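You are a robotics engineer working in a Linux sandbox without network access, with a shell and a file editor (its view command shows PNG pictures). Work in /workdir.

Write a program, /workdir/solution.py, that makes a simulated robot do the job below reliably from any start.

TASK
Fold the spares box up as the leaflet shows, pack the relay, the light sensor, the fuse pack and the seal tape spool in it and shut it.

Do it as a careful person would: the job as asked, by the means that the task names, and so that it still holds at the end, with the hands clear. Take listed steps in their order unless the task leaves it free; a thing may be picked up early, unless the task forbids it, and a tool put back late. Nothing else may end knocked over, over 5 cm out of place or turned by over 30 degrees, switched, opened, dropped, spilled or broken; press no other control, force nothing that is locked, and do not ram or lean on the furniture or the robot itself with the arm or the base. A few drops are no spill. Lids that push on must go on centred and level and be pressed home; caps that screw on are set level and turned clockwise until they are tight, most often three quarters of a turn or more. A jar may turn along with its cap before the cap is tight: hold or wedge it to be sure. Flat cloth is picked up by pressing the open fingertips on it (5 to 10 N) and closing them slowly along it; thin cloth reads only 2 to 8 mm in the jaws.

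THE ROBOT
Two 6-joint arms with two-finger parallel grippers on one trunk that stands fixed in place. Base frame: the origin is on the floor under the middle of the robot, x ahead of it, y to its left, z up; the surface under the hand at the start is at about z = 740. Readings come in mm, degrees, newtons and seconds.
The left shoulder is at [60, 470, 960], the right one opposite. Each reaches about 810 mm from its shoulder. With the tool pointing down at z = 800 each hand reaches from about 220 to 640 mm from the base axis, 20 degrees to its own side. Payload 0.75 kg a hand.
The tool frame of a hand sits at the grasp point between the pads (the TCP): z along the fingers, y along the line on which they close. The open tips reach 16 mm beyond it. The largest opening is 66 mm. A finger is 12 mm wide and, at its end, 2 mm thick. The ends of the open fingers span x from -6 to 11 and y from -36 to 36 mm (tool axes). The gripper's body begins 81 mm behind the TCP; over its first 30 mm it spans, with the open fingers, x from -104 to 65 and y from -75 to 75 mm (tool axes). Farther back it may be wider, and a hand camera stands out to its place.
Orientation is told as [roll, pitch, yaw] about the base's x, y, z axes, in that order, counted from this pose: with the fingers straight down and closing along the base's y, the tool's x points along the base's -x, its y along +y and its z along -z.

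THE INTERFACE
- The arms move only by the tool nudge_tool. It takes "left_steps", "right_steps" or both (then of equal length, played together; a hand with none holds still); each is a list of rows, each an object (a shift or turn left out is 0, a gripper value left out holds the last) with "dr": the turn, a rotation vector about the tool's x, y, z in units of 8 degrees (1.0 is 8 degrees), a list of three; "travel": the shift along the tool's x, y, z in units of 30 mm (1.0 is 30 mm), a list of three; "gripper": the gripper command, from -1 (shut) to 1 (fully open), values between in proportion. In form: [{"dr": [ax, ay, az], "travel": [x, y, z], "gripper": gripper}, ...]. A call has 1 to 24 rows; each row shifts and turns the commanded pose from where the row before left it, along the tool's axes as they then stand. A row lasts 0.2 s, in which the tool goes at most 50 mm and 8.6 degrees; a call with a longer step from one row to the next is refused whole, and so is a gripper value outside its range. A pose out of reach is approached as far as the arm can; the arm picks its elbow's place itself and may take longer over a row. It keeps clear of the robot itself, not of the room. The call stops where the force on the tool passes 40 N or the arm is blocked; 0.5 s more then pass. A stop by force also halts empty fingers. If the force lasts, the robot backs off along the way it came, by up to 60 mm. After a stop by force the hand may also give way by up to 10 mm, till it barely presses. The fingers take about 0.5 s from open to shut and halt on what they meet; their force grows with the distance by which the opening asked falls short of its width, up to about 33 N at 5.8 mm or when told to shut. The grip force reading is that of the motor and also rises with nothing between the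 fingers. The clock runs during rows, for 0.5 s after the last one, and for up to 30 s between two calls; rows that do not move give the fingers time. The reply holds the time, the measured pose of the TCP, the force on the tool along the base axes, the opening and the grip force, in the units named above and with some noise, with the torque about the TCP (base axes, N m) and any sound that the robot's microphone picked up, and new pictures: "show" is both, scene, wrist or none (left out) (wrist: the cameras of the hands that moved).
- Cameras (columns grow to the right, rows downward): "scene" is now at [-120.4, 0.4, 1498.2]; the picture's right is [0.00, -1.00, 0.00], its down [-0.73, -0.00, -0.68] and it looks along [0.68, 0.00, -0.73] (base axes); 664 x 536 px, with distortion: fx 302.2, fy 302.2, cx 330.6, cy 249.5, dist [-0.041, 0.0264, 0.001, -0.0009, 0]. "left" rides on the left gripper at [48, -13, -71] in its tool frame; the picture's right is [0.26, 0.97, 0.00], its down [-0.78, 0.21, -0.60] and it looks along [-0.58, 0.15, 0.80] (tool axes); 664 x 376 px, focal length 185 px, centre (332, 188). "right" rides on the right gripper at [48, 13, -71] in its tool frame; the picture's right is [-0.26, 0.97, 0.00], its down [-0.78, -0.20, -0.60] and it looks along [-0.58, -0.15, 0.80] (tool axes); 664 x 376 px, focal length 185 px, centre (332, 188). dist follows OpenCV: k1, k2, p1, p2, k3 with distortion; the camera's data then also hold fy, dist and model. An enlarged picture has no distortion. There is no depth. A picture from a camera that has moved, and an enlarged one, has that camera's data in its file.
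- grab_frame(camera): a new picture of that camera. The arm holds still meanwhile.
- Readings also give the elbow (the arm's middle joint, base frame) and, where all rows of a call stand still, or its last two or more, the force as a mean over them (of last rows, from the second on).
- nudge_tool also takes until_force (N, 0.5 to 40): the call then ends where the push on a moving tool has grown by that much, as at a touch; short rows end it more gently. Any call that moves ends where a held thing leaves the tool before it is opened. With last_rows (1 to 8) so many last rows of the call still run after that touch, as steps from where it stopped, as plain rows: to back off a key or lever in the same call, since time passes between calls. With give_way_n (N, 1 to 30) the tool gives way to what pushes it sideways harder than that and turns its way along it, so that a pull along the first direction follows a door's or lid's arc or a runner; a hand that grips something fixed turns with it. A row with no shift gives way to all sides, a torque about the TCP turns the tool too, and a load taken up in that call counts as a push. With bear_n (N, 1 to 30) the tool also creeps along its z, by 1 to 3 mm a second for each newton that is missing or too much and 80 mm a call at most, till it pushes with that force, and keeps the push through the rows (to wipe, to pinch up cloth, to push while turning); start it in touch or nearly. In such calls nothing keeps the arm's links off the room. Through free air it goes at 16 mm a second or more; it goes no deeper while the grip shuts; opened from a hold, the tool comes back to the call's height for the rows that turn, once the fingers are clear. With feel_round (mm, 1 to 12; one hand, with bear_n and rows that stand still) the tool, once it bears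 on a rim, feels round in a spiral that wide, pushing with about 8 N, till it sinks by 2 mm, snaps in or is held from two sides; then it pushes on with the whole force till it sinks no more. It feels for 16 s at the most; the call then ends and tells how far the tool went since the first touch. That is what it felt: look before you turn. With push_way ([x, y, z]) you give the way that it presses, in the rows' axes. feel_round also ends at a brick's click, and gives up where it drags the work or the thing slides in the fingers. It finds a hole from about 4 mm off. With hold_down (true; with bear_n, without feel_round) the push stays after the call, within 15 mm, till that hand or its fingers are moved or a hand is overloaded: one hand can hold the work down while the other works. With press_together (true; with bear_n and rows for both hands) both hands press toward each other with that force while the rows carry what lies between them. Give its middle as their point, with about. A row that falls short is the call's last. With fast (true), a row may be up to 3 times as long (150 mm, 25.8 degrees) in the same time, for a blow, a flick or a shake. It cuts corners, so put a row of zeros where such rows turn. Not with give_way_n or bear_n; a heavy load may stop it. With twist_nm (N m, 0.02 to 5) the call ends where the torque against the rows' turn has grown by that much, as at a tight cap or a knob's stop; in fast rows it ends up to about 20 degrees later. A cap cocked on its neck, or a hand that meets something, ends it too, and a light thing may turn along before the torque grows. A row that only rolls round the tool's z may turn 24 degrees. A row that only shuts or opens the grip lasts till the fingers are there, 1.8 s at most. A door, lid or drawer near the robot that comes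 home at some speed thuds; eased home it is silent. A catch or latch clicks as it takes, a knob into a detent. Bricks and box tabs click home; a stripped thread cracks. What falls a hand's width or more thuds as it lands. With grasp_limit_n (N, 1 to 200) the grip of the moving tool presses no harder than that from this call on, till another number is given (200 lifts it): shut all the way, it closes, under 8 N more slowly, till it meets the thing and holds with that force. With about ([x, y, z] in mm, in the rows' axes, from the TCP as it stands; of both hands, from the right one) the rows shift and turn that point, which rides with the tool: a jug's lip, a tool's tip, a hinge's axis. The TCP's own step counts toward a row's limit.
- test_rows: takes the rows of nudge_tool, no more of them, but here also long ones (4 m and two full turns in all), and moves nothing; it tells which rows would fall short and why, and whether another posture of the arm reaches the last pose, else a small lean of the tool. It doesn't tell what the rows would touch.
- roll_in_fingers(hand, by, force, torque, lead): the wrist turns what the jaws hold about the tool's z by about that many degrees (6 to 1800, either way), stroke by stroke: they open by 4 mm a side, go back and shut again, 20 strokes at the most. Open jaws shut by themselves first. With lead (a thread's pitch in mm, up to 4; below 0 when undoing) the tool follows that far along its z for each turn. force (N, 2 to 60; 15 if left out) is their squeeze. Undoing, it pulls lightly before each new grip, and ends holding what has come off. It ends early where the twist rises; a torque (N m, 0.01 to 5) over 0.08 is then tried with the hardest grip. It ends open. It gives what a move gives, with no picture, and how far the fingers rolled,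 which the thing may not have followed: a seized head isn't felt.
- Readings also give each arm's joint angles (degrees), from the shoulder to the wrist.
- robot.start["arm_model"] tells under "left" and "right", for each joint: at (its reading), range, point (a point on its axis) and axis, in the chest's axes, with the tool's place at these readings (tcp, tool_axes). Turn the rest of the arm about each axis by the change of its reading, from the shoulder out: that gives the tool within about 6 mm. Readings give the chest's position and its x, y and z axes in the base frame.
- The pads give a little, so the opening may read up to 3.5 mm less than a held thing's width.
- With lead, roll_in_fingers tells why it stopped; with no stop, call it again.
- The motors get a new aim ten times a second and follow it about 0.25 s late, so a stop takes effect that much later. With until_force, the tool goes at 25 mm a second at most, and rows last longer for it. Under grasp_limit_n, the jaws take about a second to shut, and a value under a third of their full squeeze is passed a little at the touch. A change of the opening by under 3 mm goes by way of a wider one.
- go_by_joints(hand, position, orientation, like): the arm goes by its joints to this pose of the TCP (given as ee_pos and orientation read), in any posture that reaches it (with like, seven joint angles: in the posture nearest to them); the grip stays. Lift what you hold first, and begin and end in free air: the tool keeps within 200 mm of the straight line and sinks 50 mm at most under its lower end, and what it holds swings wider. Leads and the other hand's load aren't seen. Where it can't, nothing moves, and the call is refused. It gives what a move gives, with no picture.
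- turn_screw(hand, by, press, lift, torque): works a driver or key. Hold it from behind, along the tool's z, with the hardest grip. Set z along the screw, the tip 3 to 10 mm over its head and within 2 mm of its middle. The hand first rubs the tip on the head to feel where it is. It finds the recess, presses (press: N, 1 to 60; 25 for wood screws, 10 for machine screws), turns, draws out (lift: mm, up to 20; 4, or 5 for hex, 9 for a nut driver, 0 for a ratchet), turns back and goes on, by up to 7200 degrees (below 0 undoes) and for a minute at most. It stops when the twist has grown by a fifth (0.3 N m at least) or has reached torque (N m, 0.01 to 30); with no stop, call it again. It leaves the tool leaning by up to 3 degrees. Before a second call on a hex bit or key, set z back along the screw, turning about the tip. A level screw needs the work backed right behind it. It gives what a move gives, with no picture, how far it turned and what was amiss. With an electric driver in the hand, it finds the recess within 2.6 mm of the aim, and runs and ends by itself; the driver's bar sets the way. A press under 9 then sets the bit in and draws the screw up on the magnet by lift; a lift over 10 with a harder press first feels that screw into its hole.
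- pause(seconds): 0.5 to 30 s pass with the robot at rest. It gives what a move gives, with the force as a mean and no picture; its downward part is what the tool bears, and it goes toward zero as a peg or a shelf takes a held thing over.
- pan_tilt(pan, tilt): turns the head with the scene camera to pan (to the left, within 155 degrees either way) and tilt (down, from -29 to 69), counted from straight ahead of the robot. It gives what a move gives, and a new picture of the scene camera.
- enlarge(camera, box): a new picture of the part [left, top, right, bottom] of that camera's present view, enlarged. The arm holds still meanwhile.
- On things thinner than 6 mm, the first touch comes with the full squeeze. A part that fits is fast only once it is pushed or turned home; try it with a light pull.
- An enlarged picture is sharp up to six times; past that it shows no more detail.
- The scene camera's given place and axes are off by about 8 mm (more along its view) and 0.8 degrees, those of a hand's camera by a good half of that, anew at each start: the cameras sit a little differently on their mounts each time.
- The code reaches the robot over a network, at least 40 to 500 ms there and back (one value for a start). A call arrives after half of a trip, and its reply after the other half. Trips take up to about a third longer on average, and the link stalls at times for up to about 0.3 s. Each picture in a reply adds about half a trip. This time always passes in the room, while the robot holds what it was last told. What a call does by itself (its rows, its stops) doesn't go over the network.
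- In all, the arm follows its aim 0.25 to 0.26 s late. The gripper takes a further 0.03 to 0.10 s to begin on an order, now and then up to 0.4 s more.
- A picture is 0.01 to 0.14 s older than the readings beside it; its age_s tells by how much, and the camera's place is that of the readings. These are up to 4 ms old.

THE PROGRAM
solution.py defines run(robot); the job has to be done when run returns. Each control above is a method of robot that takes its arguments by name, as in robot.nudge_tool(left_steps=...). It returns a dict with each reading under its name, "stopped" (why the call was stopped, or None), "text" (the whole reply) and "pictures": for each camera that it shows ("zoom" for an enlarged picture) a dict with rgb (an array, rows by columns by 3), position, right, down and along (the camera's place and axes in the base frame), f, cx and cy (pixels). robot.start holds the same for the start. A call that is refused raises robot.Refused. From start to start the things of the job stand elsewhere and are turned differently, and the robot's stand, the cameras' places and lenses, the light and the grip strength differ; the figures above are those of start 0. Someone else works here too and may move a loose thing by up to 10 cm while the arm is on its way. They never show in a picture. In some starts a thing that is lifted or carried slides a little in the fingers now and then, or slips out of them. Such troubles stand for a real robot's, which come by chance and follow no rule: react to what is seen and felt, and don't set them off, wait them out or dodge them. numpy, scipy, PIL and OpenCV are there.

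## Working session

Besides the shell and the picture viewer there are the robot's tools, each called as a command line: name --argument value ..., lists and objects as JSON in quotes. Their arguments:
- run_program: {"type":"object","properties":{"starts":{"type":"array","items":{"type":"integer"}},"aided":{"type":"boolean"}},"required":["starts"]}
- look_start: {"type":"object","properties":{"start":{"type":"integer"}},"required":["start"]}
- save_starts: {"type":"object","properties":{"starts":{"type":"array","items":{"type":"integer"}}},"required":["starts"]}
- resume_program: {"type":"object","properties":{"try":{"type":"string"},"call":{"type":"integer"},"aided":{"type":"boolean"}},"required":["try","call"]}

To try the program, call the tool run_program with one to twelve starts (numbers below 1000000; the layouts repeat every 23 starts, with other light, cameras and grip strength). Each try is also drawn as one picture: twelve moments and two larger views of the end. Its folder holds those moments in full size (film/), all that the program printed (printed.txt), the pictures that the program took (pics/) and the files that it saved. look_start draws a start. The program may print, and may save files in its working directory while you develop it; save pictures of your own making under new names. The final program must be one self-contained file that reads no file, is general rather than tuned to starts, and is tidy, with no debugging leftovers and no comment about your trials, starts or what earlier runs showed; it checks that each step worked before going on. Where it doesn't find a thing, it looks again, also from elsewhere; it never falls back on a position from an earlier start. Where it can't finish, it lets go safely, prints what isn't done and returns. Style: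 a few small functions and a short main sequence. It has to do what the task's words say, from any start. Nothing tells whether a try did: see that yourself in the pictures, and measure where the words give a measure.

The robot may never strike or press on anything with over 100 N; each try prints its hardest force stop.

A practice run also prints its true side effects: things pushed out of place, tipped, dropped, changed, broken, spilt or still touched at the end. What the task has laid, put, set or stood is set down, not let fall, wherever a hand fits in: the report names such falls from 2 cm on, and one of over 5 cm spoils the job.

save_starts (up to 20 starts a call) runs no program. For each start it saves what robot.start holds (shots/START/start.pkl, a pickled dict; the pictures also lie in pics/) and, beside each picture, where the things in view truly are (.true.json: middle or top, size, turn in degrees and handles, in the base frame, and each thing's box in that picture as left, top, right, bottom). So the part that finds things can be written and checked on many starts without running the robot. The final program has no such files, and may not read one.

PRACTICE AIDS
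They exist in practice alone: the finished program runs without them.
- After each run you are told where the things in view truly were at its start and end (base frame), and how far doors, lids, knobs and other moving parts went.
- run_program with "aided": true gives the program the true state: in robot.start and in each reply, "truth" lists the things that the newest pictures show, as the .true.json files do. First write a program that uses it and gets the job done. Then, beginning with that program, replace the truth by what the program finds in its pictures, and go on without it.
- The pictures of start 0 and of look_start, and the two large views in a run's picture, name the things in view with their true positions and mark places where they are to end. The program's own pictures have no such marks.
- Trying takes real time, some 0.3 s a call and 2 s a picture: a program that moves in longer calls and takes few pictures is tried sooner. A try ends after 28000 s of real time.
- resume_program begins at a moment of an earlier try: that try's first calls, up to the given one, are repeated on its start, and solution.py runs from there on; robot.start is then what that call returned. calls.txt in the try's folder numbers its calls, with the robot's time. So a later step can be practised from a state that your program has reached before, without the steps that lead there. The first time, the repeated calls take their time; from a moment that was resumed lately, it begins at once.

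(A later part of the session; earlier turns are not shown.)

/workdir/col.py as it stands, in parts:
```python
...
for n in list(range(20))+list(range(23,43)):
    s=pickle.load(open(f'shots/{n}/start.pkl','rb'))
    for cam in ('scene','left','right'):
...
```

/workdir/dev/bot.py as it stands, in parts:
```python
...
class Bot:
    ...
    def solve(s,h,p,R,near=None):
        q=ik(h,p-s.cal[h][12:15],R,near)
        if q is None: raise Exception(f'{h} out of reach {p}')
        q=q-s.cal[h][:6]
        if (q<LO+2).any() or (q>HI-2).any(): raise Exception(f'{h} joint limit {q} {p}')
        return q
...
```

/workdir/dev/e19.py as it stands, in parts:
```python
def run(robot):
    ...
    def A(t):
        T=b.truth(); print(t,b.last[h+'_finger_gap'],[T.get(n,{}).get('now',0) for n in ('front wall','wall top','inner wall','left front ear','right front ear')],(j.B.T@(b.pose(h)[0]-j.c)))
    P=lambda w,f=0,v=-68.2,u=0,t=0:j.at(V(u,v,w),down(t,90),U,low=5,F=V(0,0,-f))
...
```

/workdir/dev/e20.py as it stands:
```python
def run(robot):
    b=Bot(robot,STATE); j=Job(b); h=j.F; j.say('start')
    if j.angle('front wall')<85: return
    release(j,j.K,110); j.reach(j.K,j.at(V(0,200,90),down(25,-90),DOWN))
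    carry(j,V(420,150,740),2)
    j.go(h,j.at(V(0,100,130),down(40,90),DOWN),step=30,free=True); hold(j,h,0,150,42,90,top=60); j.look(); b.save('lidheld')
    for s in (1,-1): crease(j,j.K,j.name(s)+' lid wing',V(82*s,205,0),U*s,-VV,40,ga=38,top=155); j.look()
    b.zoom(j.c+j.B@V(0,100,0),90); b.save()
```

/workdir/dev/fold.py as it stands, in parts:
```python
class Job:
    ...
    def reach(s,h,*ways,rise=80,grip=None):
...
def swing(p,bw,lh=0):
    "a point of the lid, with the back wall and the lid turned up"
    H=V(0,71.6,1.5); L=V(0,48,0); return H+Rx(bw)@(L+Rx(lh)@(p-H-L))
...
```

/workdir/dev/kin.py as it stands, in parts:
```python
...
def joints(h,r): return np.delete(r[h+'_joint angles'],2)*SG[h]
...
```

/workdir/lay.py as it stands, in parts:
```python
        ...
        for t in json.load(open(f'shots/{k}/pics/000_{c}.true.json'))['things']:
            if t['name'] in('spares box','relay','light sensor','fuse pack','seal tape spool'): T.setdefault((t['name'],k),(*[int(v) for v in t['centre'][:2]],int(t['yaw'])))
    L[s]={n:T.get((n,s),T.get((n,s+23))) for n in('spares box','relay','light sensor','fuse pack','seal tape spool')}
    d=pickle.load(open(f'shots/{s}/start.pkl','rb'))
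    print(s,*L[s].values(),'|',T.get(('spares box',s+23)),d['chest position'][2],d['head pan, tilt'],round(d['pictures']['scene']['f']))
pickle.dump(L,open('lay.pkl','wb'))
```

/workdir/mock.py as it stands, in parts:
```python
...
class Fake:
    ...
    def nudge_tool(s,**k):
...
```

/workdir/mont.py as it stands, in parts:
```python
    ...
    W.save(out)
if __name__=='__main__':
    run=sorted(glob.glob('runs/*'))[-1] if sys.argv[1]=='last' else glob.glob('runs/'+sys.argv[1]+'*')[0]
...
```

View /workdir/pics/m.png

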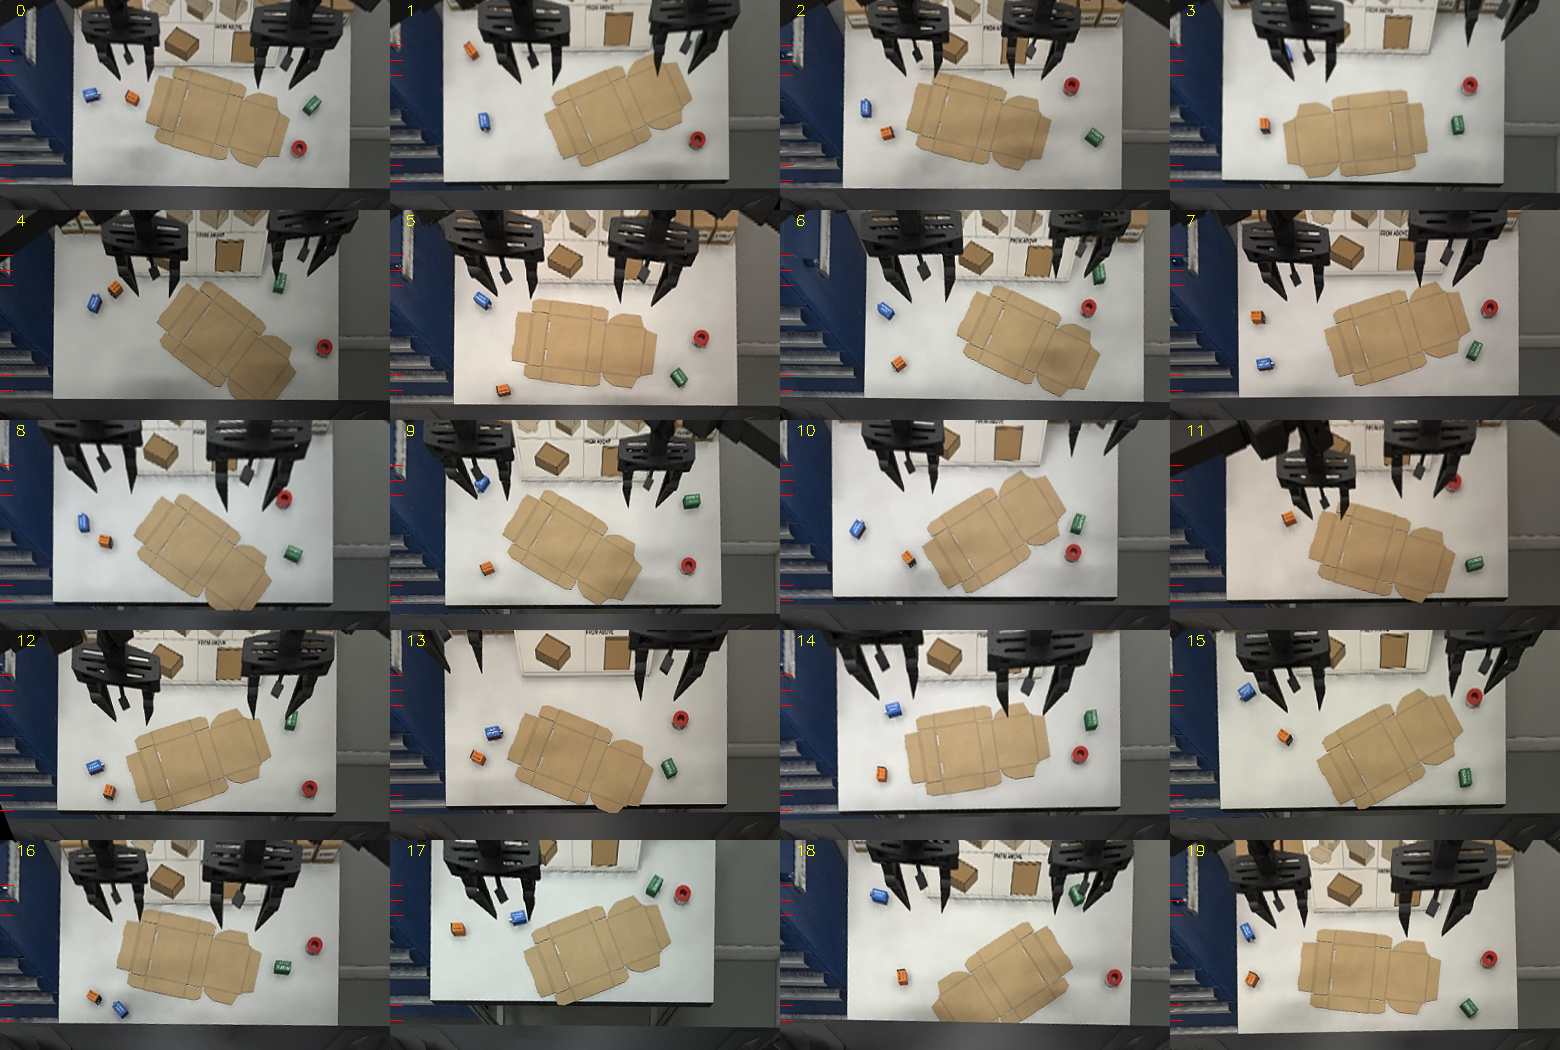

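```bash
mkdir -p /workdir/src && cd /workdir/src && cat > a.py <<'E'
"""Fold the spares box, pack the four spares in it and shut it.

Lengths are in mm, angles in degrees, forces in newtons. Box coordinates start under the middle
of the box's floor: u runs towards the robot, v towards the lid and w upwards.
"""
from collections import namedtuple
from functools import partial

import cv2
import numpy as np
from scipy.ndimage import map_coordinates
from scipy.optimize import least_squares
from scipy.spatial.transform import Rotation


class Trouble(Exception):
    """A move or a check went wrong; the step can be tried again."""


class Unfinished(Exception):
    """A step has used up its tries."""


# ---------------------------------------------------------------- geometry

def vec(*values):
    return np.array(values, float)


TABLE = 740.0
ZERO, U, V, UP, DOWN = vec(0, 0, 0), vec(1, 0, 0), vec(0, 1, 0), vec(0, 0, 1), vec(0, 0, -1)
norm = np.linalg.norm


def turn(axis, angle=1.0):
    """Matrix of the turn about an axis, or of a rotation vector."""
    return cv2.Rodrigues(np.radians(axis * angle))[0]


def turn_vector(matrix):
    return Rotation.from_matrix(matrix).as_rotvec(degrees=True)


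def wrap(angle):
    return (angle + 180) % 360 - 180


def bearing(direction):
    return np.degrees(np.arctan2(direction[1], direction[0]))


def slant(tilt, towards):
    """The direction that leans from straight down by tilt towards a bearing."""
    return turn(UP, towards) @ turn(V, -tilt) @ DOWN


def tool_axes(z, x):
    """Tool axes with the fingers along z and the camera as nearly towards x as can be."""
    x = x - z * (x @ z)
    x = x / norm(x)
    return np.stack([x, np.cross(z, x), z], 1)


def leaning(tilt, towards):
    """Tool axes for leaning fingers that close level, with the camera underneath."""
    return tool_axes(slant(tilt, towards), turn(UP, towards) @ -U)


# The point between the fingertips, the tool's axes, the force to exert and the jaws' opening.
Pose = namedtuple("Pose", "tip axes push gap", defaults=(ZERO, 0.0))


def raised(pose, height):
    return pose._replace(tip=pose.tip + UP * height, push=ZERO)


def between(a, b, t):
    """The pose a share t of the way from a to b; the opening changes in steps of over 3 mm."""
    steps = max(1, int(abs(b.gap - a.gap) / 3.3))
    return Pose(a.tip + (b.tip - a.tip) * t, a.axes @ turn(turn_vector(a.axes.T @ b.axes), t),
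                a.push + (b.push - a.push) * t, a.gap + (b.gap - a.gap) * round(steps * t) / steps)


def rows_between(a, b, step):
    """Number of rows that keeps shift, turn and change of force gentle."""
    return int(np.ceil(max(1, norm(b.tip - a.tip) / step, norm(b.push - a.push) / 6,
                           norm(turn_vector(a.axes.T @ b.axes)) / 6) - 1e-6))


# ---------------------------------------------------------------- arms

class Arm:
    """Kinematics of one arm, with the sag, friction and give of its soft joints."""

    LOW, HIGH = vec(-175, -104, 2, -175, -105, -175), vec(175, 70, 178, 175, 126, 175)
    GIVE = vec(.9, .3, .3, 1.5, .5, 4) / 1000     # degrees per N mm
    UPPER, FORE, HAND = vec(59.55, 0, 300), 300, 216
    TIP = vec(0, 0, 16)                           # fingertips, from the robot's grasp point
    UPRIGHT = np.diag([-1., 1, -1])

    def __init__(self, name, side):
        self.name, self.side = name, side
        self.shoulder = vec(60, 470 * side, 960)
        self.signs = vec(-1, 1, 1, -1, 1, -1) if side > 0 else np.ones(6)
        self.rest = Pose(vec(330, 260 * side, 1090), self.UPRIGHT)
        self.errors = np.zeros(15)   # joint offsets, camera shift, camera turn, base shift
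        self.goal = self.rest
        self.joints = self.heading = self.command = None
        self.loaded = False

    def chain(self, q):
        """Points on the joints' axes, those axes, the tip and the tool's axes."""
        base = turn(UP, q[0])
        upper = base @ turn(V, q[1])
        fore = upper @ turn(V, q[2])
        twist = fore @ turn(UP, q[3])
        tool = twist @ turn(V, q[4]) @ turn(UP, q[5])
        elbow = self.shoulder + upper @ self.UPPER
        wrist = elbow + fore[:, 2] * self.FORE
        return (np.array([self.shoulder, self.shoulder, elbow, wrist, wrist, wrist]),
                np.array([UP, base[:, 1], base[:, 1], fore[:, 2], twist[:, 1], tool[:, 2]]),
                wrist + tool[:, 2] * self.HAND, tool)

    def jacobian(self, q):
        points, axes, tip, _ = self.chain(q)
        return np.hstack([np.cross(axes, tip - points), axes]).T

    def true_place(self, q, errors=None):
        """Where tip and tool axes really are when the joints read q."""
        errors = self.errors if errors is None else errors
        tip, axes = self.chain(q + errors[:6])[2:]
        return tip + errors[12:], axes

    def postures(self, pose):
        """Both sets of joint readings that give a pose; none if it is out of reach."""
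        wrist = pose.tip - self.errors[12:] - pose.axes[:, 2] * self.HAND - self.shoulder
        a, b, d = norm(self.UPPER), self.FORE, norm(wrist)
        if d >= a + b:
            return []
        pan, slope = bearing(wrist), np.degrees(np.arccos(wrist[2] / d))
        upper = slope - np.degrees(np.arccos((a * a + d * d - b * b) / (2 * a * d))
                                   + np.arctan2(self.UPPER[0], self.UPPER[2]))
        fore = slope + np.degrees(np.arccos((b * b + d * d - a * a) / (2 * b * d)))
        m = (turn(UP, pan) @ turn(V, fore)).T @ pose.axes
        twist, roll = bearing(m[:, 2]), bearing((-m[2, 0], m[2, 1]))
        bend = np.degrees(np.arccos(np.clip(m[2, 2], -1, 1)))
        return [vec(pan, upper, fore - upper, *wrap(q)) - self.errors[:6]
                for q in (vec(twist, bend, roll), vec(twist + 180, -bend, roll + 180))]

    def margin(self, q):
        """Degrees to the nearest joint limit or to a straight wrist."""
        return min((q - self.LOW).min(), (self.HIGH - q).min(), abs(q[4]) - 5)

    def nearest(self, pose, q):
        return min(self.postures(pose), key=lambda p: np.abs(p - q).sum(), default=None)

    def plan(self, poses):
        """The margin left along a path, and the posture to start it in."""
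        path = list(poses[:1])
        for a, b in zip(poses, poses[1:]):
            n = rows_between(a._replace(push=ZERO), b._replace(push=ZERO), 40)
            path += [between(a, b, (i + 1) / n) for i in range(n)]
        best = -90, None
        for flipped, first in enumerate(self.postures(path[0])):
            q, room = first, 15
            for pose in path:
                before, q = q, self.nearest(pose, q)
                if q is None:
                    return -90, None
                room = min(room, self.margin(q), 35 - np.abs(q - before).max())
            if room - 3 * flipped > best[0]:
                best = room - 3 * flipped, first
        return best

    def lag(self, q):
        """How far the joints come to rest from their command, through weight and friction."""
        _, axes, _, tool = self.chain(q)
        upper, fore = np.sin(np.radians([q[1] + 11.2, q[1] + q[2]]))
        hand = axes @ np.cross(tool[:, 2], DOWN)
        sag = vec(0, .63 * upper + .78 * fore + .22 * hand[1], .59 * fore + .2 * hand[1],
                  .4 * hand[3], .4 * hand[4], 0)
        return sag - vec(.2, .4 + .5 * upper, .47, .18, .17, .24) * self.heading

    def aim_at(self, q, pose):
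        """Note and return the command (grasp point, axes) under which the arm settles at q."""
        give = self.GIVE * (self.jacobian(q)[:3].T @ pose.push)
        tip, axes = self.chain(q - self.lag(q) + give)[2:]
        self.joints, self.goal, self.command = q, pose, (tip - axes @ self.TIP, axes)
        return self.command

    def row_to(self, pose):
        """The next row of nudge_tool."""
        q = self.nearest(pose, self.joints)
        if q is None or (q < self.LOW).any() or (q > self.HIGH).any():
            raise Trouble(f"the {self.name} arm does not reach")
        self.heading = np.clip(self.heading + (q - self.joints) / .12, -1, 1)
        (point, axes), gap = self.command, self.goal.gap
        new_point, new_axes = self.aim_at(q, pose)
        row = {"travel": list(axes.T @ (new_point - point) / 30),
               "dr": list(turn_vector(axes.T @ new_axes) / 8)}
        return row if pose.gap == gap else dict(row, gripper=pose.gap / 33 - 1)

    def read(self, reply):
        """The joint readings, sharpened by the reading of the tool's pose."""
        axes = Rotation.from_euler("xyz", reply[self.name + "_orientation"], degrees=True)
        axes = axes.as_matrix() @ self.UPRIGHT
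        tip = reply[self.name + "_ee_pos"] + axes @ self.TIP
        q = np.delete(reply[self.name + "_joint angles"], 2) * self.signs
        weights = vec(1, 1, 1, 150, 150, 150)
        for _ in range(2):
            now, now_axes = self.chain(q)[2:]
            miss = np.r_[tip - now, np.radians(turn_vector(axes @ now_axes.T))] * weights
            jac = np.radians(self.jacobian(q)) * weights[:, None]
            q = q + np.linalg.solve(jac.T @ jac + .05 * np.eye(6), jac.T @ miss)
        return q

    def restart(self, reply):
        """Take the command to be where the arm now stands, as the robot does after a stop."""
        self.joints, self.heading = self.read(reply), np.zeros(6)
        tip, axes = self.chain(self.joints)[2:]
        self.command = tip - axes @ self.TIP, axes
        self.goal = Pose(*self.true_place(self.joints), ZERO, self.goal.gap)


class Hands:
    """Moves the two arms and keeps the robot's latest readings."""

    def __init__(self, robot):
        self.robot, self.reply = robot, robot.start
        self.arms = Arm("left", 1), Arm("right", -1)
        self.clicks = 0
        for arm in self.arms:
            arm.goal = arm.goal._replace(gap=66)
            arm.restart(self.reply)

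    def call(self, control, **arguments):
        try:
            self.reply = getattr(self.robot, control)(**arguments)
        except self.robot.Refused as why:
            raise Trouble(f"refused: {why}") from why
        self.clicks += self.reply["text"].count("click")
        if self.reply["stopped"]:
            raise Trouble(f"stopped: {self.reply['stopped']}")

    def tip(self, arm):
        return arm.true_place(arm.read(self.reply))[0]

    def gap(self, arm):
        return self.reply[arm.name + "_finger_gap"]

    def move(self, ways, step=12, rest=0):
        """Lead each arm in ways through its poses along straight lines, all in step."""
        rows = {arm: [] for arm in ways}
        for poses in zip(*ways.values()):
            n = max(rows_between(arm.goal, pose, step) for arm, pose in zip(ways, poses))
            for arm, pose in zip(ways, poses):
                start = arm.goal
                rows[arm] += [arm.row_to(between(start, pose, (i + 1) / n)) for i in range(n)]
        rows = {arm.name + "_steps": steps + [{}] * rest for arm, steps in rows.items()}
        for i in range(0, max(map(len, rows.values())), 24):
            self.call("nudge_tool", **{name: steps[i:i + 24] for name, steps in rows.items()})

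    def go(self, arm, *poses, **pace):
        self.move({arm: poses}, **pace)

    def grip(self, arm, gap):
        """Set the jaws' opening and return what they then measure."""
        if gap != arm.goal.gap:
            self.go(arm, arm.goal._replace(gap=gap), rest=3)
        return self.gap(arm)

    def lift(self, arm, height=80):
        self.go(arm, raised(arm.goal, 0), raised(arm.goal, height), step=20)

    def travel(self, arm, *poses):
        """Go by the joints to the first pose, in a posture from which the others can follow."""
        room, q = arm.plan(poses)
        if room < 0:
            raise Trouble(f"the {arm.name} arm does not reach")
        arm.heading = np.clip((q - arm.joints) / 2, -1, 1)
        point, axes = arm.aim_at(q, poses[0]._replace(gap=arm.goal.gap))
        angles = Rotation.from_matrix(axes @ arm.UPRIGHT).as_euler("xyz", degrees=True)
        self.call("go_by_joints", hand=arm.name, position=list(point), orientation=list(angles),
                  like=list(np.insert(q * arm.signs, 2, 0)))
        self.grip(arm, poses[0].gap)

    def hover(self, arm, *poses, height=80):
        self.travel(arm, raised(poses[0], height), *poses)

    def park(self):
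        """Take both hands, the higher one first, out of the scene camera's way."""
        for arm in sorted(self.arms, key=lambda arm: -arm.goal.tip[2]):
            if norm(arm.goal.tip - arm.rest.tip) > 1:
                self.travel(arm, arm.rest._replace(gap=arm.goal.gap))

    def press(self, arm, force):
        """Push down harder or softer till the hand reads that force."""
        for _ in range(4):
            missing = force - self.reply[arm.name + "_contact_force"][2]
            if abs(missing) < 1.5:
                break
            self.go(arm, arm.goal._replace(push=arm.goal.push + DOWN * missing), rest=1)

    def work(self, arm, *poses, **pace):
        """Move one hand while the other, which holds the box down, braces against its push."""
        holder = self.arms[arm is self.arms[0]]
        braced = [holder.goal._replace(push=vec(*-pose.push[:2] / 2, holder.goal.push[2]))
                  for pose in poses]
        self.move({arm: poses, holder: braced}, **pace)

    def trace(self, arm, poses, step, most):
        """Work through poses one by one, learning the push that keeps the tip on them."""
        extra = ZERO
        for pose in poses:
            push = pose.push + extra
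            push = push * min(1, most / (norm(push) + 1e-6))
            self.work(arm, pose._replace(push=push), step=step)
            jac = arm.jacobian(arm.joints)[:3]
            softness = np.radians(jac * arm.GIVE) @ jac.T + .3 * np.eye(3)
            more = .7 * np.linalg.solve(softness, pose.tip - self.tip(arm))
            extra = push - pose.push + more * min(1, 4 / (norm(more) + 1e-6))

    def let_go(self):
        """After trouble: set down what is carried, open pinching jaws and rise clear."""
        for arm in self.arms:
            arm.restart(self.reply)
        for arm in sorted(self.arms, key=lambda arm: arm.goal.push[2]):
            if self.gap(arm) > arm.goal.gap + 1.5:
                if arm.loaded:
                    self.set_down(arm)
                self.grip(arm, min(66, self.gap(arm) + 12))
            arm.loaded = False
            if arm.goal.tip[2] < TABLE + 100:
                self.lift(arm, TABLE + 110 - arm.goal.tip[2])

    def set_down(self, arm):
        """Lower the hand till what it carries touches something."""
        way = arm.goal.axes.T @ DOWN * (arm.goal.tip[2] - TABLE - 4) / 24 / 30
        self.reply = self.robot.nudge_tool(until_force=8, **{arm.name + "_steps": [{"travel": list(way)}] * 24})
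        arm.restart(self.reply)


E
cd /workdir; grep -h "heard" runs/045*/printed.txt runs/045*/calls.txt | head -3; tail -3 runs/045*/calls.txt | cut -c1-400; python3 -c "
import pickle;s=pickle.load(open('shots/19/start.pkl','rb'));print(s['text'][:1500])"
```

```text
  NOTE heard: click, click
213 370.5 s nudge_tool
214 372.6 s nudge_tool
215 372.7 s enlarge
t: 0.0
left_ee_pos: [378.1, 177.2, 978.2]
left_orientation: [0.8, 0.8, -0.1]
left_contact_force: [0.1, -0.3, 0.8]
left_wrist_torque: [-0.01, 0.02, 0.01]
left_finger_gap: 66.0
left_finger_force: 0.0
left_joint angles: [42.7, 16.3, 0.0, 84.0, -0.1, 80.9, 42.5]
left_elbow: [165.8, 373.3, 1230.0]
right_ee_pos: [263.9, -118.3, 1074.3]
right_orientation: [-1.0, 0.6, 0.2]
right_contact_force: [-0.7, 0.7, 0.6]
right_wrist_torque: [0.0, 0.02, -0.01]
right_finger_gap: 65.7
right_finger_force: 0.1
right_joint angles: [59.9, 10.3, 0.0, 74.1, 0.1, 96.8, 59.6]
right_elbow: [115.5, -374.1, 1246.8]
chest position: [-0.1, -0.0, 960.0]
chest axes: [[1.0, 0.0, 0.0], [0.0, 1.0, 0.0], [0.0, 0.0, 1.0]]
head pan, tilt: [4.0, 47.2]
```

```bash
cd /workdir/src && sed -i 's/^from scipy.optimize import least_squares$/from scipy.optimize import least_squares, minimize/' a.py && cat > b.py <<'E'
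# ---------------------------------------------------------------- the box and the spares

def strip(v0, v1, half0, half1=None):
    """Corners of a panel that lies across the blank, its hinge first."""
    half1 = half1 or half0
    return [(-half0, v0), (half0, v0), (half1, v1), (-half1, v1)]


def blank_panels():
    """Each panel's parent and its corners on the flat blank, its hinge first."""
    panels = {"floor": (None, strip(-71.6, 71.6, 86.6)),
              "front wall": ("floor", strip(-71.6, -119.6, 85.5)),
              "wall top": ("front wall", strip(-119.6, -126.4, 83.7)),
              "inner wall": ("wall top", strip(-126.4, -173.7, 83.7, 81)),
              "back wall": ("floor", strip(71.6, 119.6, 85.5)),
              "lid": ("back wall", strip(119.6, 252.7, 82)),
              "flap": ("lid", strip(252.7, 291.7, 76.8, 65.7))}
    for end, sign in ("near", 1), ("far", -1):
        side = end + " side"
        for name, parent, corners in (
                ("side", "floor", [(86.6, -68.2), (86.6, 68.2), (134.6, 68.2), (134.6, -68.2)]),
                ("front ear", side, [(132.5, -68.2), (90.5, -68.2), (90.5, -128.5), (122, -128.5), (132.5, -109.7)]),
                ("back ear", side, [(132.5, 68.2), (90.5, 68.2), (90.5, 123), (122, 123), (132.5, 103.4)]),
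                ("wing", "lid", [(82, 245), (82, 126.4), (95, 132), (109, 148), (122, 171), (122, 229.7)])):
            panels[f"{end} {name}"] = parent, [(u * sign, v) for u, v in corners]
    return {name: (parent, np.array([(u, v, 1.5) for u, v in corners]))
            for name, (parent, corners) in panels.items()}


def edges_of(corners):
    """Start, end and outward normal of each edge of a flat panel."""
    for a, b in zip(corners, np.roll(corners, -1, 0)):
        normal = np.cross(b - a, UP) / norm(b - a)
        yield a, b, normal * np.sign(normal @ (a - corners.mean(0)))


def on_blank(point):
    return any(cv2.pointPolygonTest(np.float32(corners[:, :2]), tuple(point[:2]), False) > 0
               for _, corners in PANELS.values())


PANELS = blank_panels()
HINGES = {name: np.cross(UP, next(edges_of(corners))[2]) for name, (_, corners) in PANELS.items()}
CUTS = {name: np.array([edge for edge in edges_of(corners) if not on_blank((edge[0] + edge[1]) / 2 + edge[2])])
        .reshape(-1, 3, 3) for name, (_, corners) in PANELS.items()}


class Box:
    """Where the box lies (x, y and the bearing of its v axis) and how far each fold is turned."""

    def __init__(self, place, angles=None):
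        self.place = np.array(place, float)
        self.angles = dict(angles or dict.fromkeys(PANELS, 0.))
        self.origin = vec(*self.place[:2], TABLE)
        v = turn(UP, self.place[2]) @ U
        self.axes = np.stack([np.cross(v, UP) * -np.sign(v[1]), v, UP], 1)

    def point(self, u, v, w=0):
        return self.origin + self.axes @ vec(u, v, w)

    def panels(self):
        """For each panel the matrix and shift that take it from the flat blank into the room."""
        placed = {None: (self.axes, self.origin)}
        for name, (parent, corners) in PANELS.items():
            matrix, shift = placed[parent]
            folded = matrix @ turn(HINGES[name], self.angles[name])
            placed[name] = folded, shift + (matrix - folded) @ corners[0]
        del placed[None]
        return placed

    def pose(self, point, z, x=DOWN, push=ZERO, gap=0, finger=ZERO, edge=None):
        """The pose that puts the lower corner of the fingertips at a point in box coordinates.

        With finger, it is the inner face of the finger on that side; edge picks another spot
        along the fingertip's width.
        """
        axes = tool_axes(self.axes @ z, self.axes @ x)
        if edge is None:
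            edge = 5 if abs(axes[2, 0]) < .1 else 11 if axes[2, 0] < 0 else -1
        offset = vec(edge, np.sign(axes[:, 1] @ self.axes @ finger) * gap / 2, 0)
        return Pose(self.point(*point) - axes @ offset, axes, self.axes @ push, gap)

    def distance(self, other):
        """How far the blank's ends lie from those of another box."""
        return max(norm(self.point(0, v) - other.point(0, v)) for v in (-100, 200))


def block(length, width, height):
    return np.array([(x * length / 2, y * width / 2, z * height) for x in (-1, 1) for y in (-1, 1) for z in (0, 1)])


def disc(diameter, height):
    return np.array([turn(UP, a) @ vec(diameter / 2, 0, height) for a in range(0, 360, 15)])


# Hue range and shape of the coloured part, width in the jaws and place (u, v) in the box.
Spare = namedtuple("Spare", "name hues shape width slot")
SPARES = (Spare("relay", (10, 28), block(33, 27, 21), 27, (0, -28)),
          Spare("light sensor", (205, 235), block(45, 30, 18), 30, (45, -22)),
          Spare("fuse pack", (115, 160), block(50, 32, 19), 32, (-45, -22)),
          Spare("seal tape spool", (-12, 9), disc(50, 17), 50, (0, 30)))


# ---------------------------------------------------------------- seeing

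def best_fit(score, start, spread):
    """The values near start at which score is highest."""
    for scale in 1, .15:
        simplex = start + np.vstack([0 * spread, np.diag(spread * scale)])
        start = minimize(lambda x: -score(x), start, method="Nelder-Mead",
                         options={"initial_simplex": simplex, "xatol": .1, "fatol": np.inf}).x
    return start


class View:
    """A picture, its camera's place and what its colours tell."""

    def __init__(self, picture, camera=None):
        self.position, self.axes = camera or (
            picture["position"], np.stack([picture[k] for k in ("right", "down", "along")], 1))
        self.focal, self.centre = picture["f"], vec(picture["cx"], picture["cy"])
        rgb = picture["rgb"].astype(np.float32)
        pale = rgb.min(2)
        rgb /= np.median(rgb[pale >= np.percentile(pale, 90)], 0)
        hue, self.saturation, self.value = cv2.split(cv2.cvtColor(rgb, cv2.COLOR_RGB2HSV))
        self.hue = (hue + 60) % 360 - 60
        self.warmth = cv2.GaussianBlur(rgb[..., 0] - rgb[..., 2], (0, 0), .8)
        card = np.clip((self.saturation - .18) / .1, -1, 1)
        other = (card > 0) & ((self.hue < 22) | (self.hue > 55))
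        self.card = np.where(other, 0, card) * np.clip((self.value - .22) / .1, 0, 1)
        around = cv2.morphologyEx(self.value, cv2.MORPH_CLOSE, np.ones((9, 9)))
        self.cuts = cv2.GaussianBlur((around - self.value) / (around + .2), (0, 0), 1.2) - .08

    def pixels(self, points):
        seen = (points - self.position) @ self.axes
        return seen[..., :2] / np.maximum(seen[..., 2:], 1) * self.focal + self.centre

    def spot(self, pixel, height=0):
        """The point at a height above the table that a pixel shows."""
        ray = self.axes @ vec(*(pixel - self.centre) / self.focal, 1)
        return self.position + ray * (TABLE + height - self.position[2]) / ray[2]

    def fine(self, points):
        """Pixels in the sixteenths that OpenCV draws with."""
        return np.int32(np.round(self.pixels(points) * 16))

    def cover(self, solids):
        """The mask of the pixels that some convex solids cover."""
        mask = np.zeros(self.card.shape, np.uint8)
        for corners in solids:
            cv2.fillConvexPoly(mask, cv2.convexHull(self.fine(corners)), 1, shift=4)
        return mask

    def match(self, box):
        """How well a box's outline and its dark cut edges agree with the picture."""
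        slabs, lines = [], np.zeros(self.card.shape, np.uint8)
        for name, (matrix, shift) in box.panels().items():
            corners = PANELS[name][1] @ matrix.T + shift
            slabs.append(np.vstack([corners + matrix[:, 2] * 1.5, corners - matrix[:, 2] * 1.5]))
            cuts = CUTS[name] @ matrix.T
            facing = cuts[:, 2] @ (self.position - corners[0]) > .2 * norm(self.position - corners[0])
            cv2.polylines(lines, list(self.fine(cuts[facing, :2] + shift)), False, 1, shift=4)
        return np.vdot(self.card, self.cover(slabs)) + 12 * np.vdot(self.cuts, lines)

    def fit_place(self, box, spread):
        place = best_fit(lambda x: self.match(Box(x, box.angles)), box.place, vec(1, 1, .35) * spread)
        return Box(place, box.angles)

    def fit_folds(self, box, names):
        """The box with the named folds turned alike to where they match best."""
        def turned(angle):
            return Box(box.place, {**box.angles, **dict.fromkeys(names, angle)})
        rough = max(range(-45 if "ear" in names[0] else 0, 150, 3), key=lambda a: self.match(turned(a)))
        return max([box] + [turned(rough + d) for d in range(-2, 3)], key=self.match)

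    def fit_box(self, box, folds=()):
        """The box as this picture shows it; folds are groups of panels that may have turned."""
        for names in folds:
            box = self.fit_folds(box, names)
        box = self.fit_place(box, 12)
        for names in folds:
            box = self.fit_folds(box, names)
        return self.fit_place(box, 2) if folds else box

    def agreement(self, box):
        """The share of the box's plainly seen outline area that is card in the picture."""
        mask = self.cover(PANELS[name][1] @ matrix.T + shift for name, (matrix, shift) in box.panels().items())
        return np.vdot(self.card > 0, mask * 1.) / max(np.vdot(np.abs(self.card) > 0, mask * 1.), mask.sum() / 3, 1)

    def find(self, spare, near=None):
        """x, y and bearing of a spare on the table or in the box, or None."""
        colour = ((self.hue > spare.hues[0]) & (self.hue < spare.hues[1])
                  & (self.saturation > (.5 if spare.hues[1] < 30 else .25)) & (self.value > .2))
        colour = cv2.morphologyEx(np.uint8(colour), cv2.MORPH_CLOSE, np.ones((5, 5)))
        best, found = 0, None
        for contour in cv2.findContours(colour, cv2.RETR_EXTERNAL, cv2.CHAIN_APPROX_SIMPLE)[0]:
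            hull = cv2.convexHull(contour)
            blob = cv2.fillConvexPoly(np.zeros_like(colour), hull, 1) if cv2.contourArea(hull) > 30 else None
            if blob is None:
                continue
            spot = self.spot(np.argwhere(blob).mean(0)[::-1], 12)
            if not (180 < spot[0] < 800 and abs(spot[1]) < 560) or (near is not None and norm(spot[:2] - near[:2]) > 130):
                continue
            size = blob.sum() / max(self.cover([spare.shape + vec(*spot[:2], TABLE)]).sum(), 1)
            ring = cv2.dilate(blob, np.ones((13, 13))) > blob
            merit = min(size, 1 / size) * (self.value[ring] > .35).mean()
            if merit > max(best, .3):
                best, found = merit, (blob, spot)
        return found and self.fit_spare(spare, *found)

    def fit_spare(self, spare, blob, spot):
        evidence = cv2.GaussianBlur(np.float32(np.where(blob, 1, -np.clip(self.value * 3, .3, 1))), (0, 0), 1)

        def score(x):
            return np.vdot(evidence, self.cover([spare.shape @ turn(UP, x[2]).T + vec(*x[:2], TABLE)]))
        return max((best_fit(score, vec(*spot[:2], angle), vec(4, 4, 20)) for angle in (0, 45, 90, 135)), key=score)

    def table_edge(self):
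        """The least x at which the table is seen right across the middle."""
        grid = np.array([[(x, y, TABLE) for y in range(-200, 201, 10)] for x in range(150, 400)], float)
        column, row = self.pixels(grid).transpose(2, 0, 1)
        bright = map_coordinates(self.value, [row, column], order=1, mode="nearest") > .45
        return 150 + np.argmax(bright.mean(1) > .9)

    def fit_blank(self, box):
        """The camera's place that fits the flat blank's edges in the picture, and its covariance.

        Returns None if too little of the outline is found.
        """
        points, normals = BLANK_RIM @ box.axes.T + box.origin, BLANK_NORMALS @ box.axes.T
        height, width = self.warmth.shape

        def seen(x, points):
            axes, position = shifted(self.position, self.axes, x)[::-1]
            local = (points - position) @ axes
            return local[:, :2] / np.maximum(local[:, 2:], 1) * self.focal + self.centre

        def sample(image, pixels):
            return map_coordinates(image, [pixels[..., 1], pixels[..., 0]], order=1, mode="nearest")

        x = np.zeros(6)
        for reach in 30, 15, 8, 4, 3:
            start = seen(x, points)
            across = (seen(x, points + np.cross(normals, UP)) - start) @ vec((0, -1), (1, 0))
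            across *= np.sign(((seen(x, points + normals) - start) * across).sum(1))[:, None]
            across /= norm(across, axis=1)[:, None] + 1e-9
            offsets = np.arange(-reach - 2, reach + 2.1, .5)
            profile = sample(self.warmth, start[:, None] + offsets[:, None] * across[:, None])
            drop = profile[:, :-4] - profile[:, 4:]
            peak = drop[:, 1:-1].argmax(1) + 1
            before, top, after = (drop[np.arange(len(drop)), peak + d] for d in (-1, 0, 1))
            fraction = np.clip((before - after) / np.minimum(before - 2 * top + after, -1e-6) / 2, -1, 1)
            edge = start + (offsets[peak + 2] + fraction / 2)[:, None] * across
            good = ((top > .06) & (sample(self.value, edge + 7 * across) > .7 * sample(self.value, edge - 3 * across))
                    & (edge > 3).all(1) & (edge < (width - 4, height - 4)).all(1))
            if good.sum() < 70:
                return None
            fit = least_squares(lambda y: np.r_[((seen(y, points[good]) - edge[good]) * across[good]).sum(1), (y - x) * .02],
                                x, loss="cauchy", f_scale=reach / 6)
            x = fit.x
        if (np.abs(fit.fun[:-6]) < 1).mean() < .8:
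            return None
        return shifted(self.position, self.axes, x), np.linalg.inv(fit.jac.T @ fit.jac)


def shifted(position, axes, x):
    """A camera shifted along and turned about its own axes; a unit of turn is 1 mm at 300 mm."""
    return position + axes @ x[:3], axes @ turn(np.degrees(x[3:] / 300))


def blank_rim():
    """Points on the upper edge of the flat blank's outline, and its outward normals there."""
    rim = [(a + (b - a) * s / norm(b - a) + UP * 1.5, normal)
           for name, cuts in CUTS.items() for a, b, normal in cuts
           if not on_blank((a + b) / 2 + 8 * normal) and not ("wing" in name and min(a[1], b[1]) < 170)
           for s in np.arange(3, norm(b - a) - 2.9, 4)]
    return np.array([(p, n) for p, n in rim if not (p[1] < -170 and 28 < abs(p[0]) < 67)]).transpose(1, 0, 2)


BLANK_RIM, BLANK_NORMALS = blank_rim()


E
cd /workdir; cat > tv.py <<'E'
import pickle,json,time,sys
exec(open('src/a.py').read()+open('src/b.py').read())
np.set_printoptions(precision=1,suppress=True,linewidth=200)
def zoomed(c,box):
    l,t,r,b=box; k=664/(r-l); H=int((b-t)*k); f=c['f']*k; cx=(c['cx']-l)*k; cy=(c['cy']-t)*k
    x,y=np.meshgrid((np.arange(664)-cx)/f,(np.arange(H)-cy)/f); q=x*x+y*y; g=1+c['dist'][0]*q+c['dist'][1]*q*q
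    return dict(c,f=f,cx=cx,cy=cy,rgb=cv2.remap(c['rgb'],(x*g*c['f']+c['cx']).astype('f4'),(y*g*c['f']+c['cy']).astype('f4'),cv2.INTER_CUBIC))
def overlay(v,box,rgb):
    im=np.ascontiguousarray(rgb).copy()
    for n,(M,s) in box.panels().items(): cv2.polylines(im,[v.fine(PANELS[n][1]@M.T+s)],True,(0,90,255),1,cv2.LINE_AA,4)
    return im
if __name__=='__main__':
  L=pickle.load(open('lay.pkl','rb')); print(len(BLANK_RIM))
  for n in range(20):
    c=pickle.load(open(f'shots/{n}/start.pkl','rb'))['pictures']['scene']; v=View(c)
    P=v.pixels(np.array([(x,y,740) for x in(200,760) for y in(-520,520)],float)); v=View(zoomed(c,(*P.min(0),*P.max(0))))
    t=time.time(); b=max((v.fit_place(Box((430,0,h+d)),40) for h in(-90,90) for d in(-30,0,30)),key=v.match); T=L[n]['spares box']
    o=f"{n} {b.place[:2]-T[:2]} {wrap(b.place[2]-90-T[2]):.1f} ag{v.agreement(b):.2f} {time.time()-t:.1f}s e{v.table_edge()}"
    for s in SPARES:
        p=v.find(s); T=L[n][s.name]; o+=' -' if p is None else f" {(p[:2]-T[:2]).round().astype(int)}{(p[2]-T[2]+90)%180-90:.0f}"
    print(o)
E
python3 tv.py
```

```text
286
0 [ 8.7 -3.7] -0.4 ag0.97 3.3s e233 [  9 -10]-16 [12 -5]5 [ 3 -1]1 [3 2]-30
1 [ 3.4 -2.7] 0.3 ag1.00 3.6s e252 [1 4]-7 [7 5]1 - [ 4 -7]41
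2 [  0.1 -20.7] -0.3 ag0.97 3.4s e223 [ -2 -20]6 [ -5 -26]0 [ -3 -19]-1 [ -6 -20]61
3 [-2.2  5.5] -0.3 ag0.99 3.5s e249 [9 8]22 - [-8  5]-5 [-9  4]-66
4 [ 3.  -3.8] -0.4 ag0.99 3.6s e222 [10 -1]-4 [3 6]9 [ 6 -7]-4 [ 0 -7]49
5 [-15.5  11.7] -0.1 ag0.99 3.4s e203 [-14  14]2 [-8 21]-5 [-18  10]2 [-22  13]23
6 [-3.3 -0.2] -1.1 ag0.97 3.8s e223 [ 4 -3]-5 [-1 -5]-4 [-10   4]5 [-13   3]19
7 [9.4 6.2] 0.4 ag0.99 3.3s e231 [ 5 11]14 [ 7 11]-7 [12  6]-4 [11  9]8
8 [-6.3  6.4] -0.0 ag0.97 3.6s e244 [-1 13]48 [-8  7]6 [-9  9]-4 [-11  10]58
9 [-14.3   4.8] 0.1 ag0.96 3.2s e237 [-16  -2]2 [-20  -3]-8 [-23  16]-1 [-18  13]2
10 [16.9 -0.5] -0.5 ag1.00 3.2s e263 [21  8]-9 [16 12]3 [17 -5]-5 [14 -4]34
11 [ 7.2 -4.6] 0.7 ag0.99 2.9s e258 [ 5 -5]5 - [12 -6]10 [10 -2]29
12 [-2.5 -5.5] -0.1 ag0.98 2.9s e249 [ 4 -7]-16 [-1 -3]2 [-6 -6]-12 [-7 -1]-15
13 [19. -1.] 0.0 ag0.99 3.0s e269 [17 -3]-2 [20  5]1 [24 -2]1 [22 -2]49
14 [ 6.7 -8.2] 1.0 ag0.99 3.7s e258 [ 0 -7]15 [ 6 -9]1 [ 18 -12]-9 [ 13 -10]-52
15 [18.1  8.5] 0.9 ag1.00 3.3s e267 [20 19]-9 [23 19]5 [23  3]-2 [31  4]-15
16 [15.6 -9.9] -0.0 ag0.98 3.2s e239 [20 -9]-18 [ 14 -12]-0 [13 -9]-4 [  9 -10]-56
17 [16.  -6.7] -0.0 ag1.00 3.0s e315 [22 -4]5 [22 -9]-6 [ 19 -10]-2 [ 17 -11]76
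18 [22.1 -0.8] -1.3 ag0.89 3.3s e248 [27  4]8 [39  1]-5 [23 -8]-10 [12  0]-30
19 [-7.  10.6] 1.1 ag0.98 3.1s e217 [-16  11]2 [-12  13]1 [0 9]6 [-3 15]-80
```

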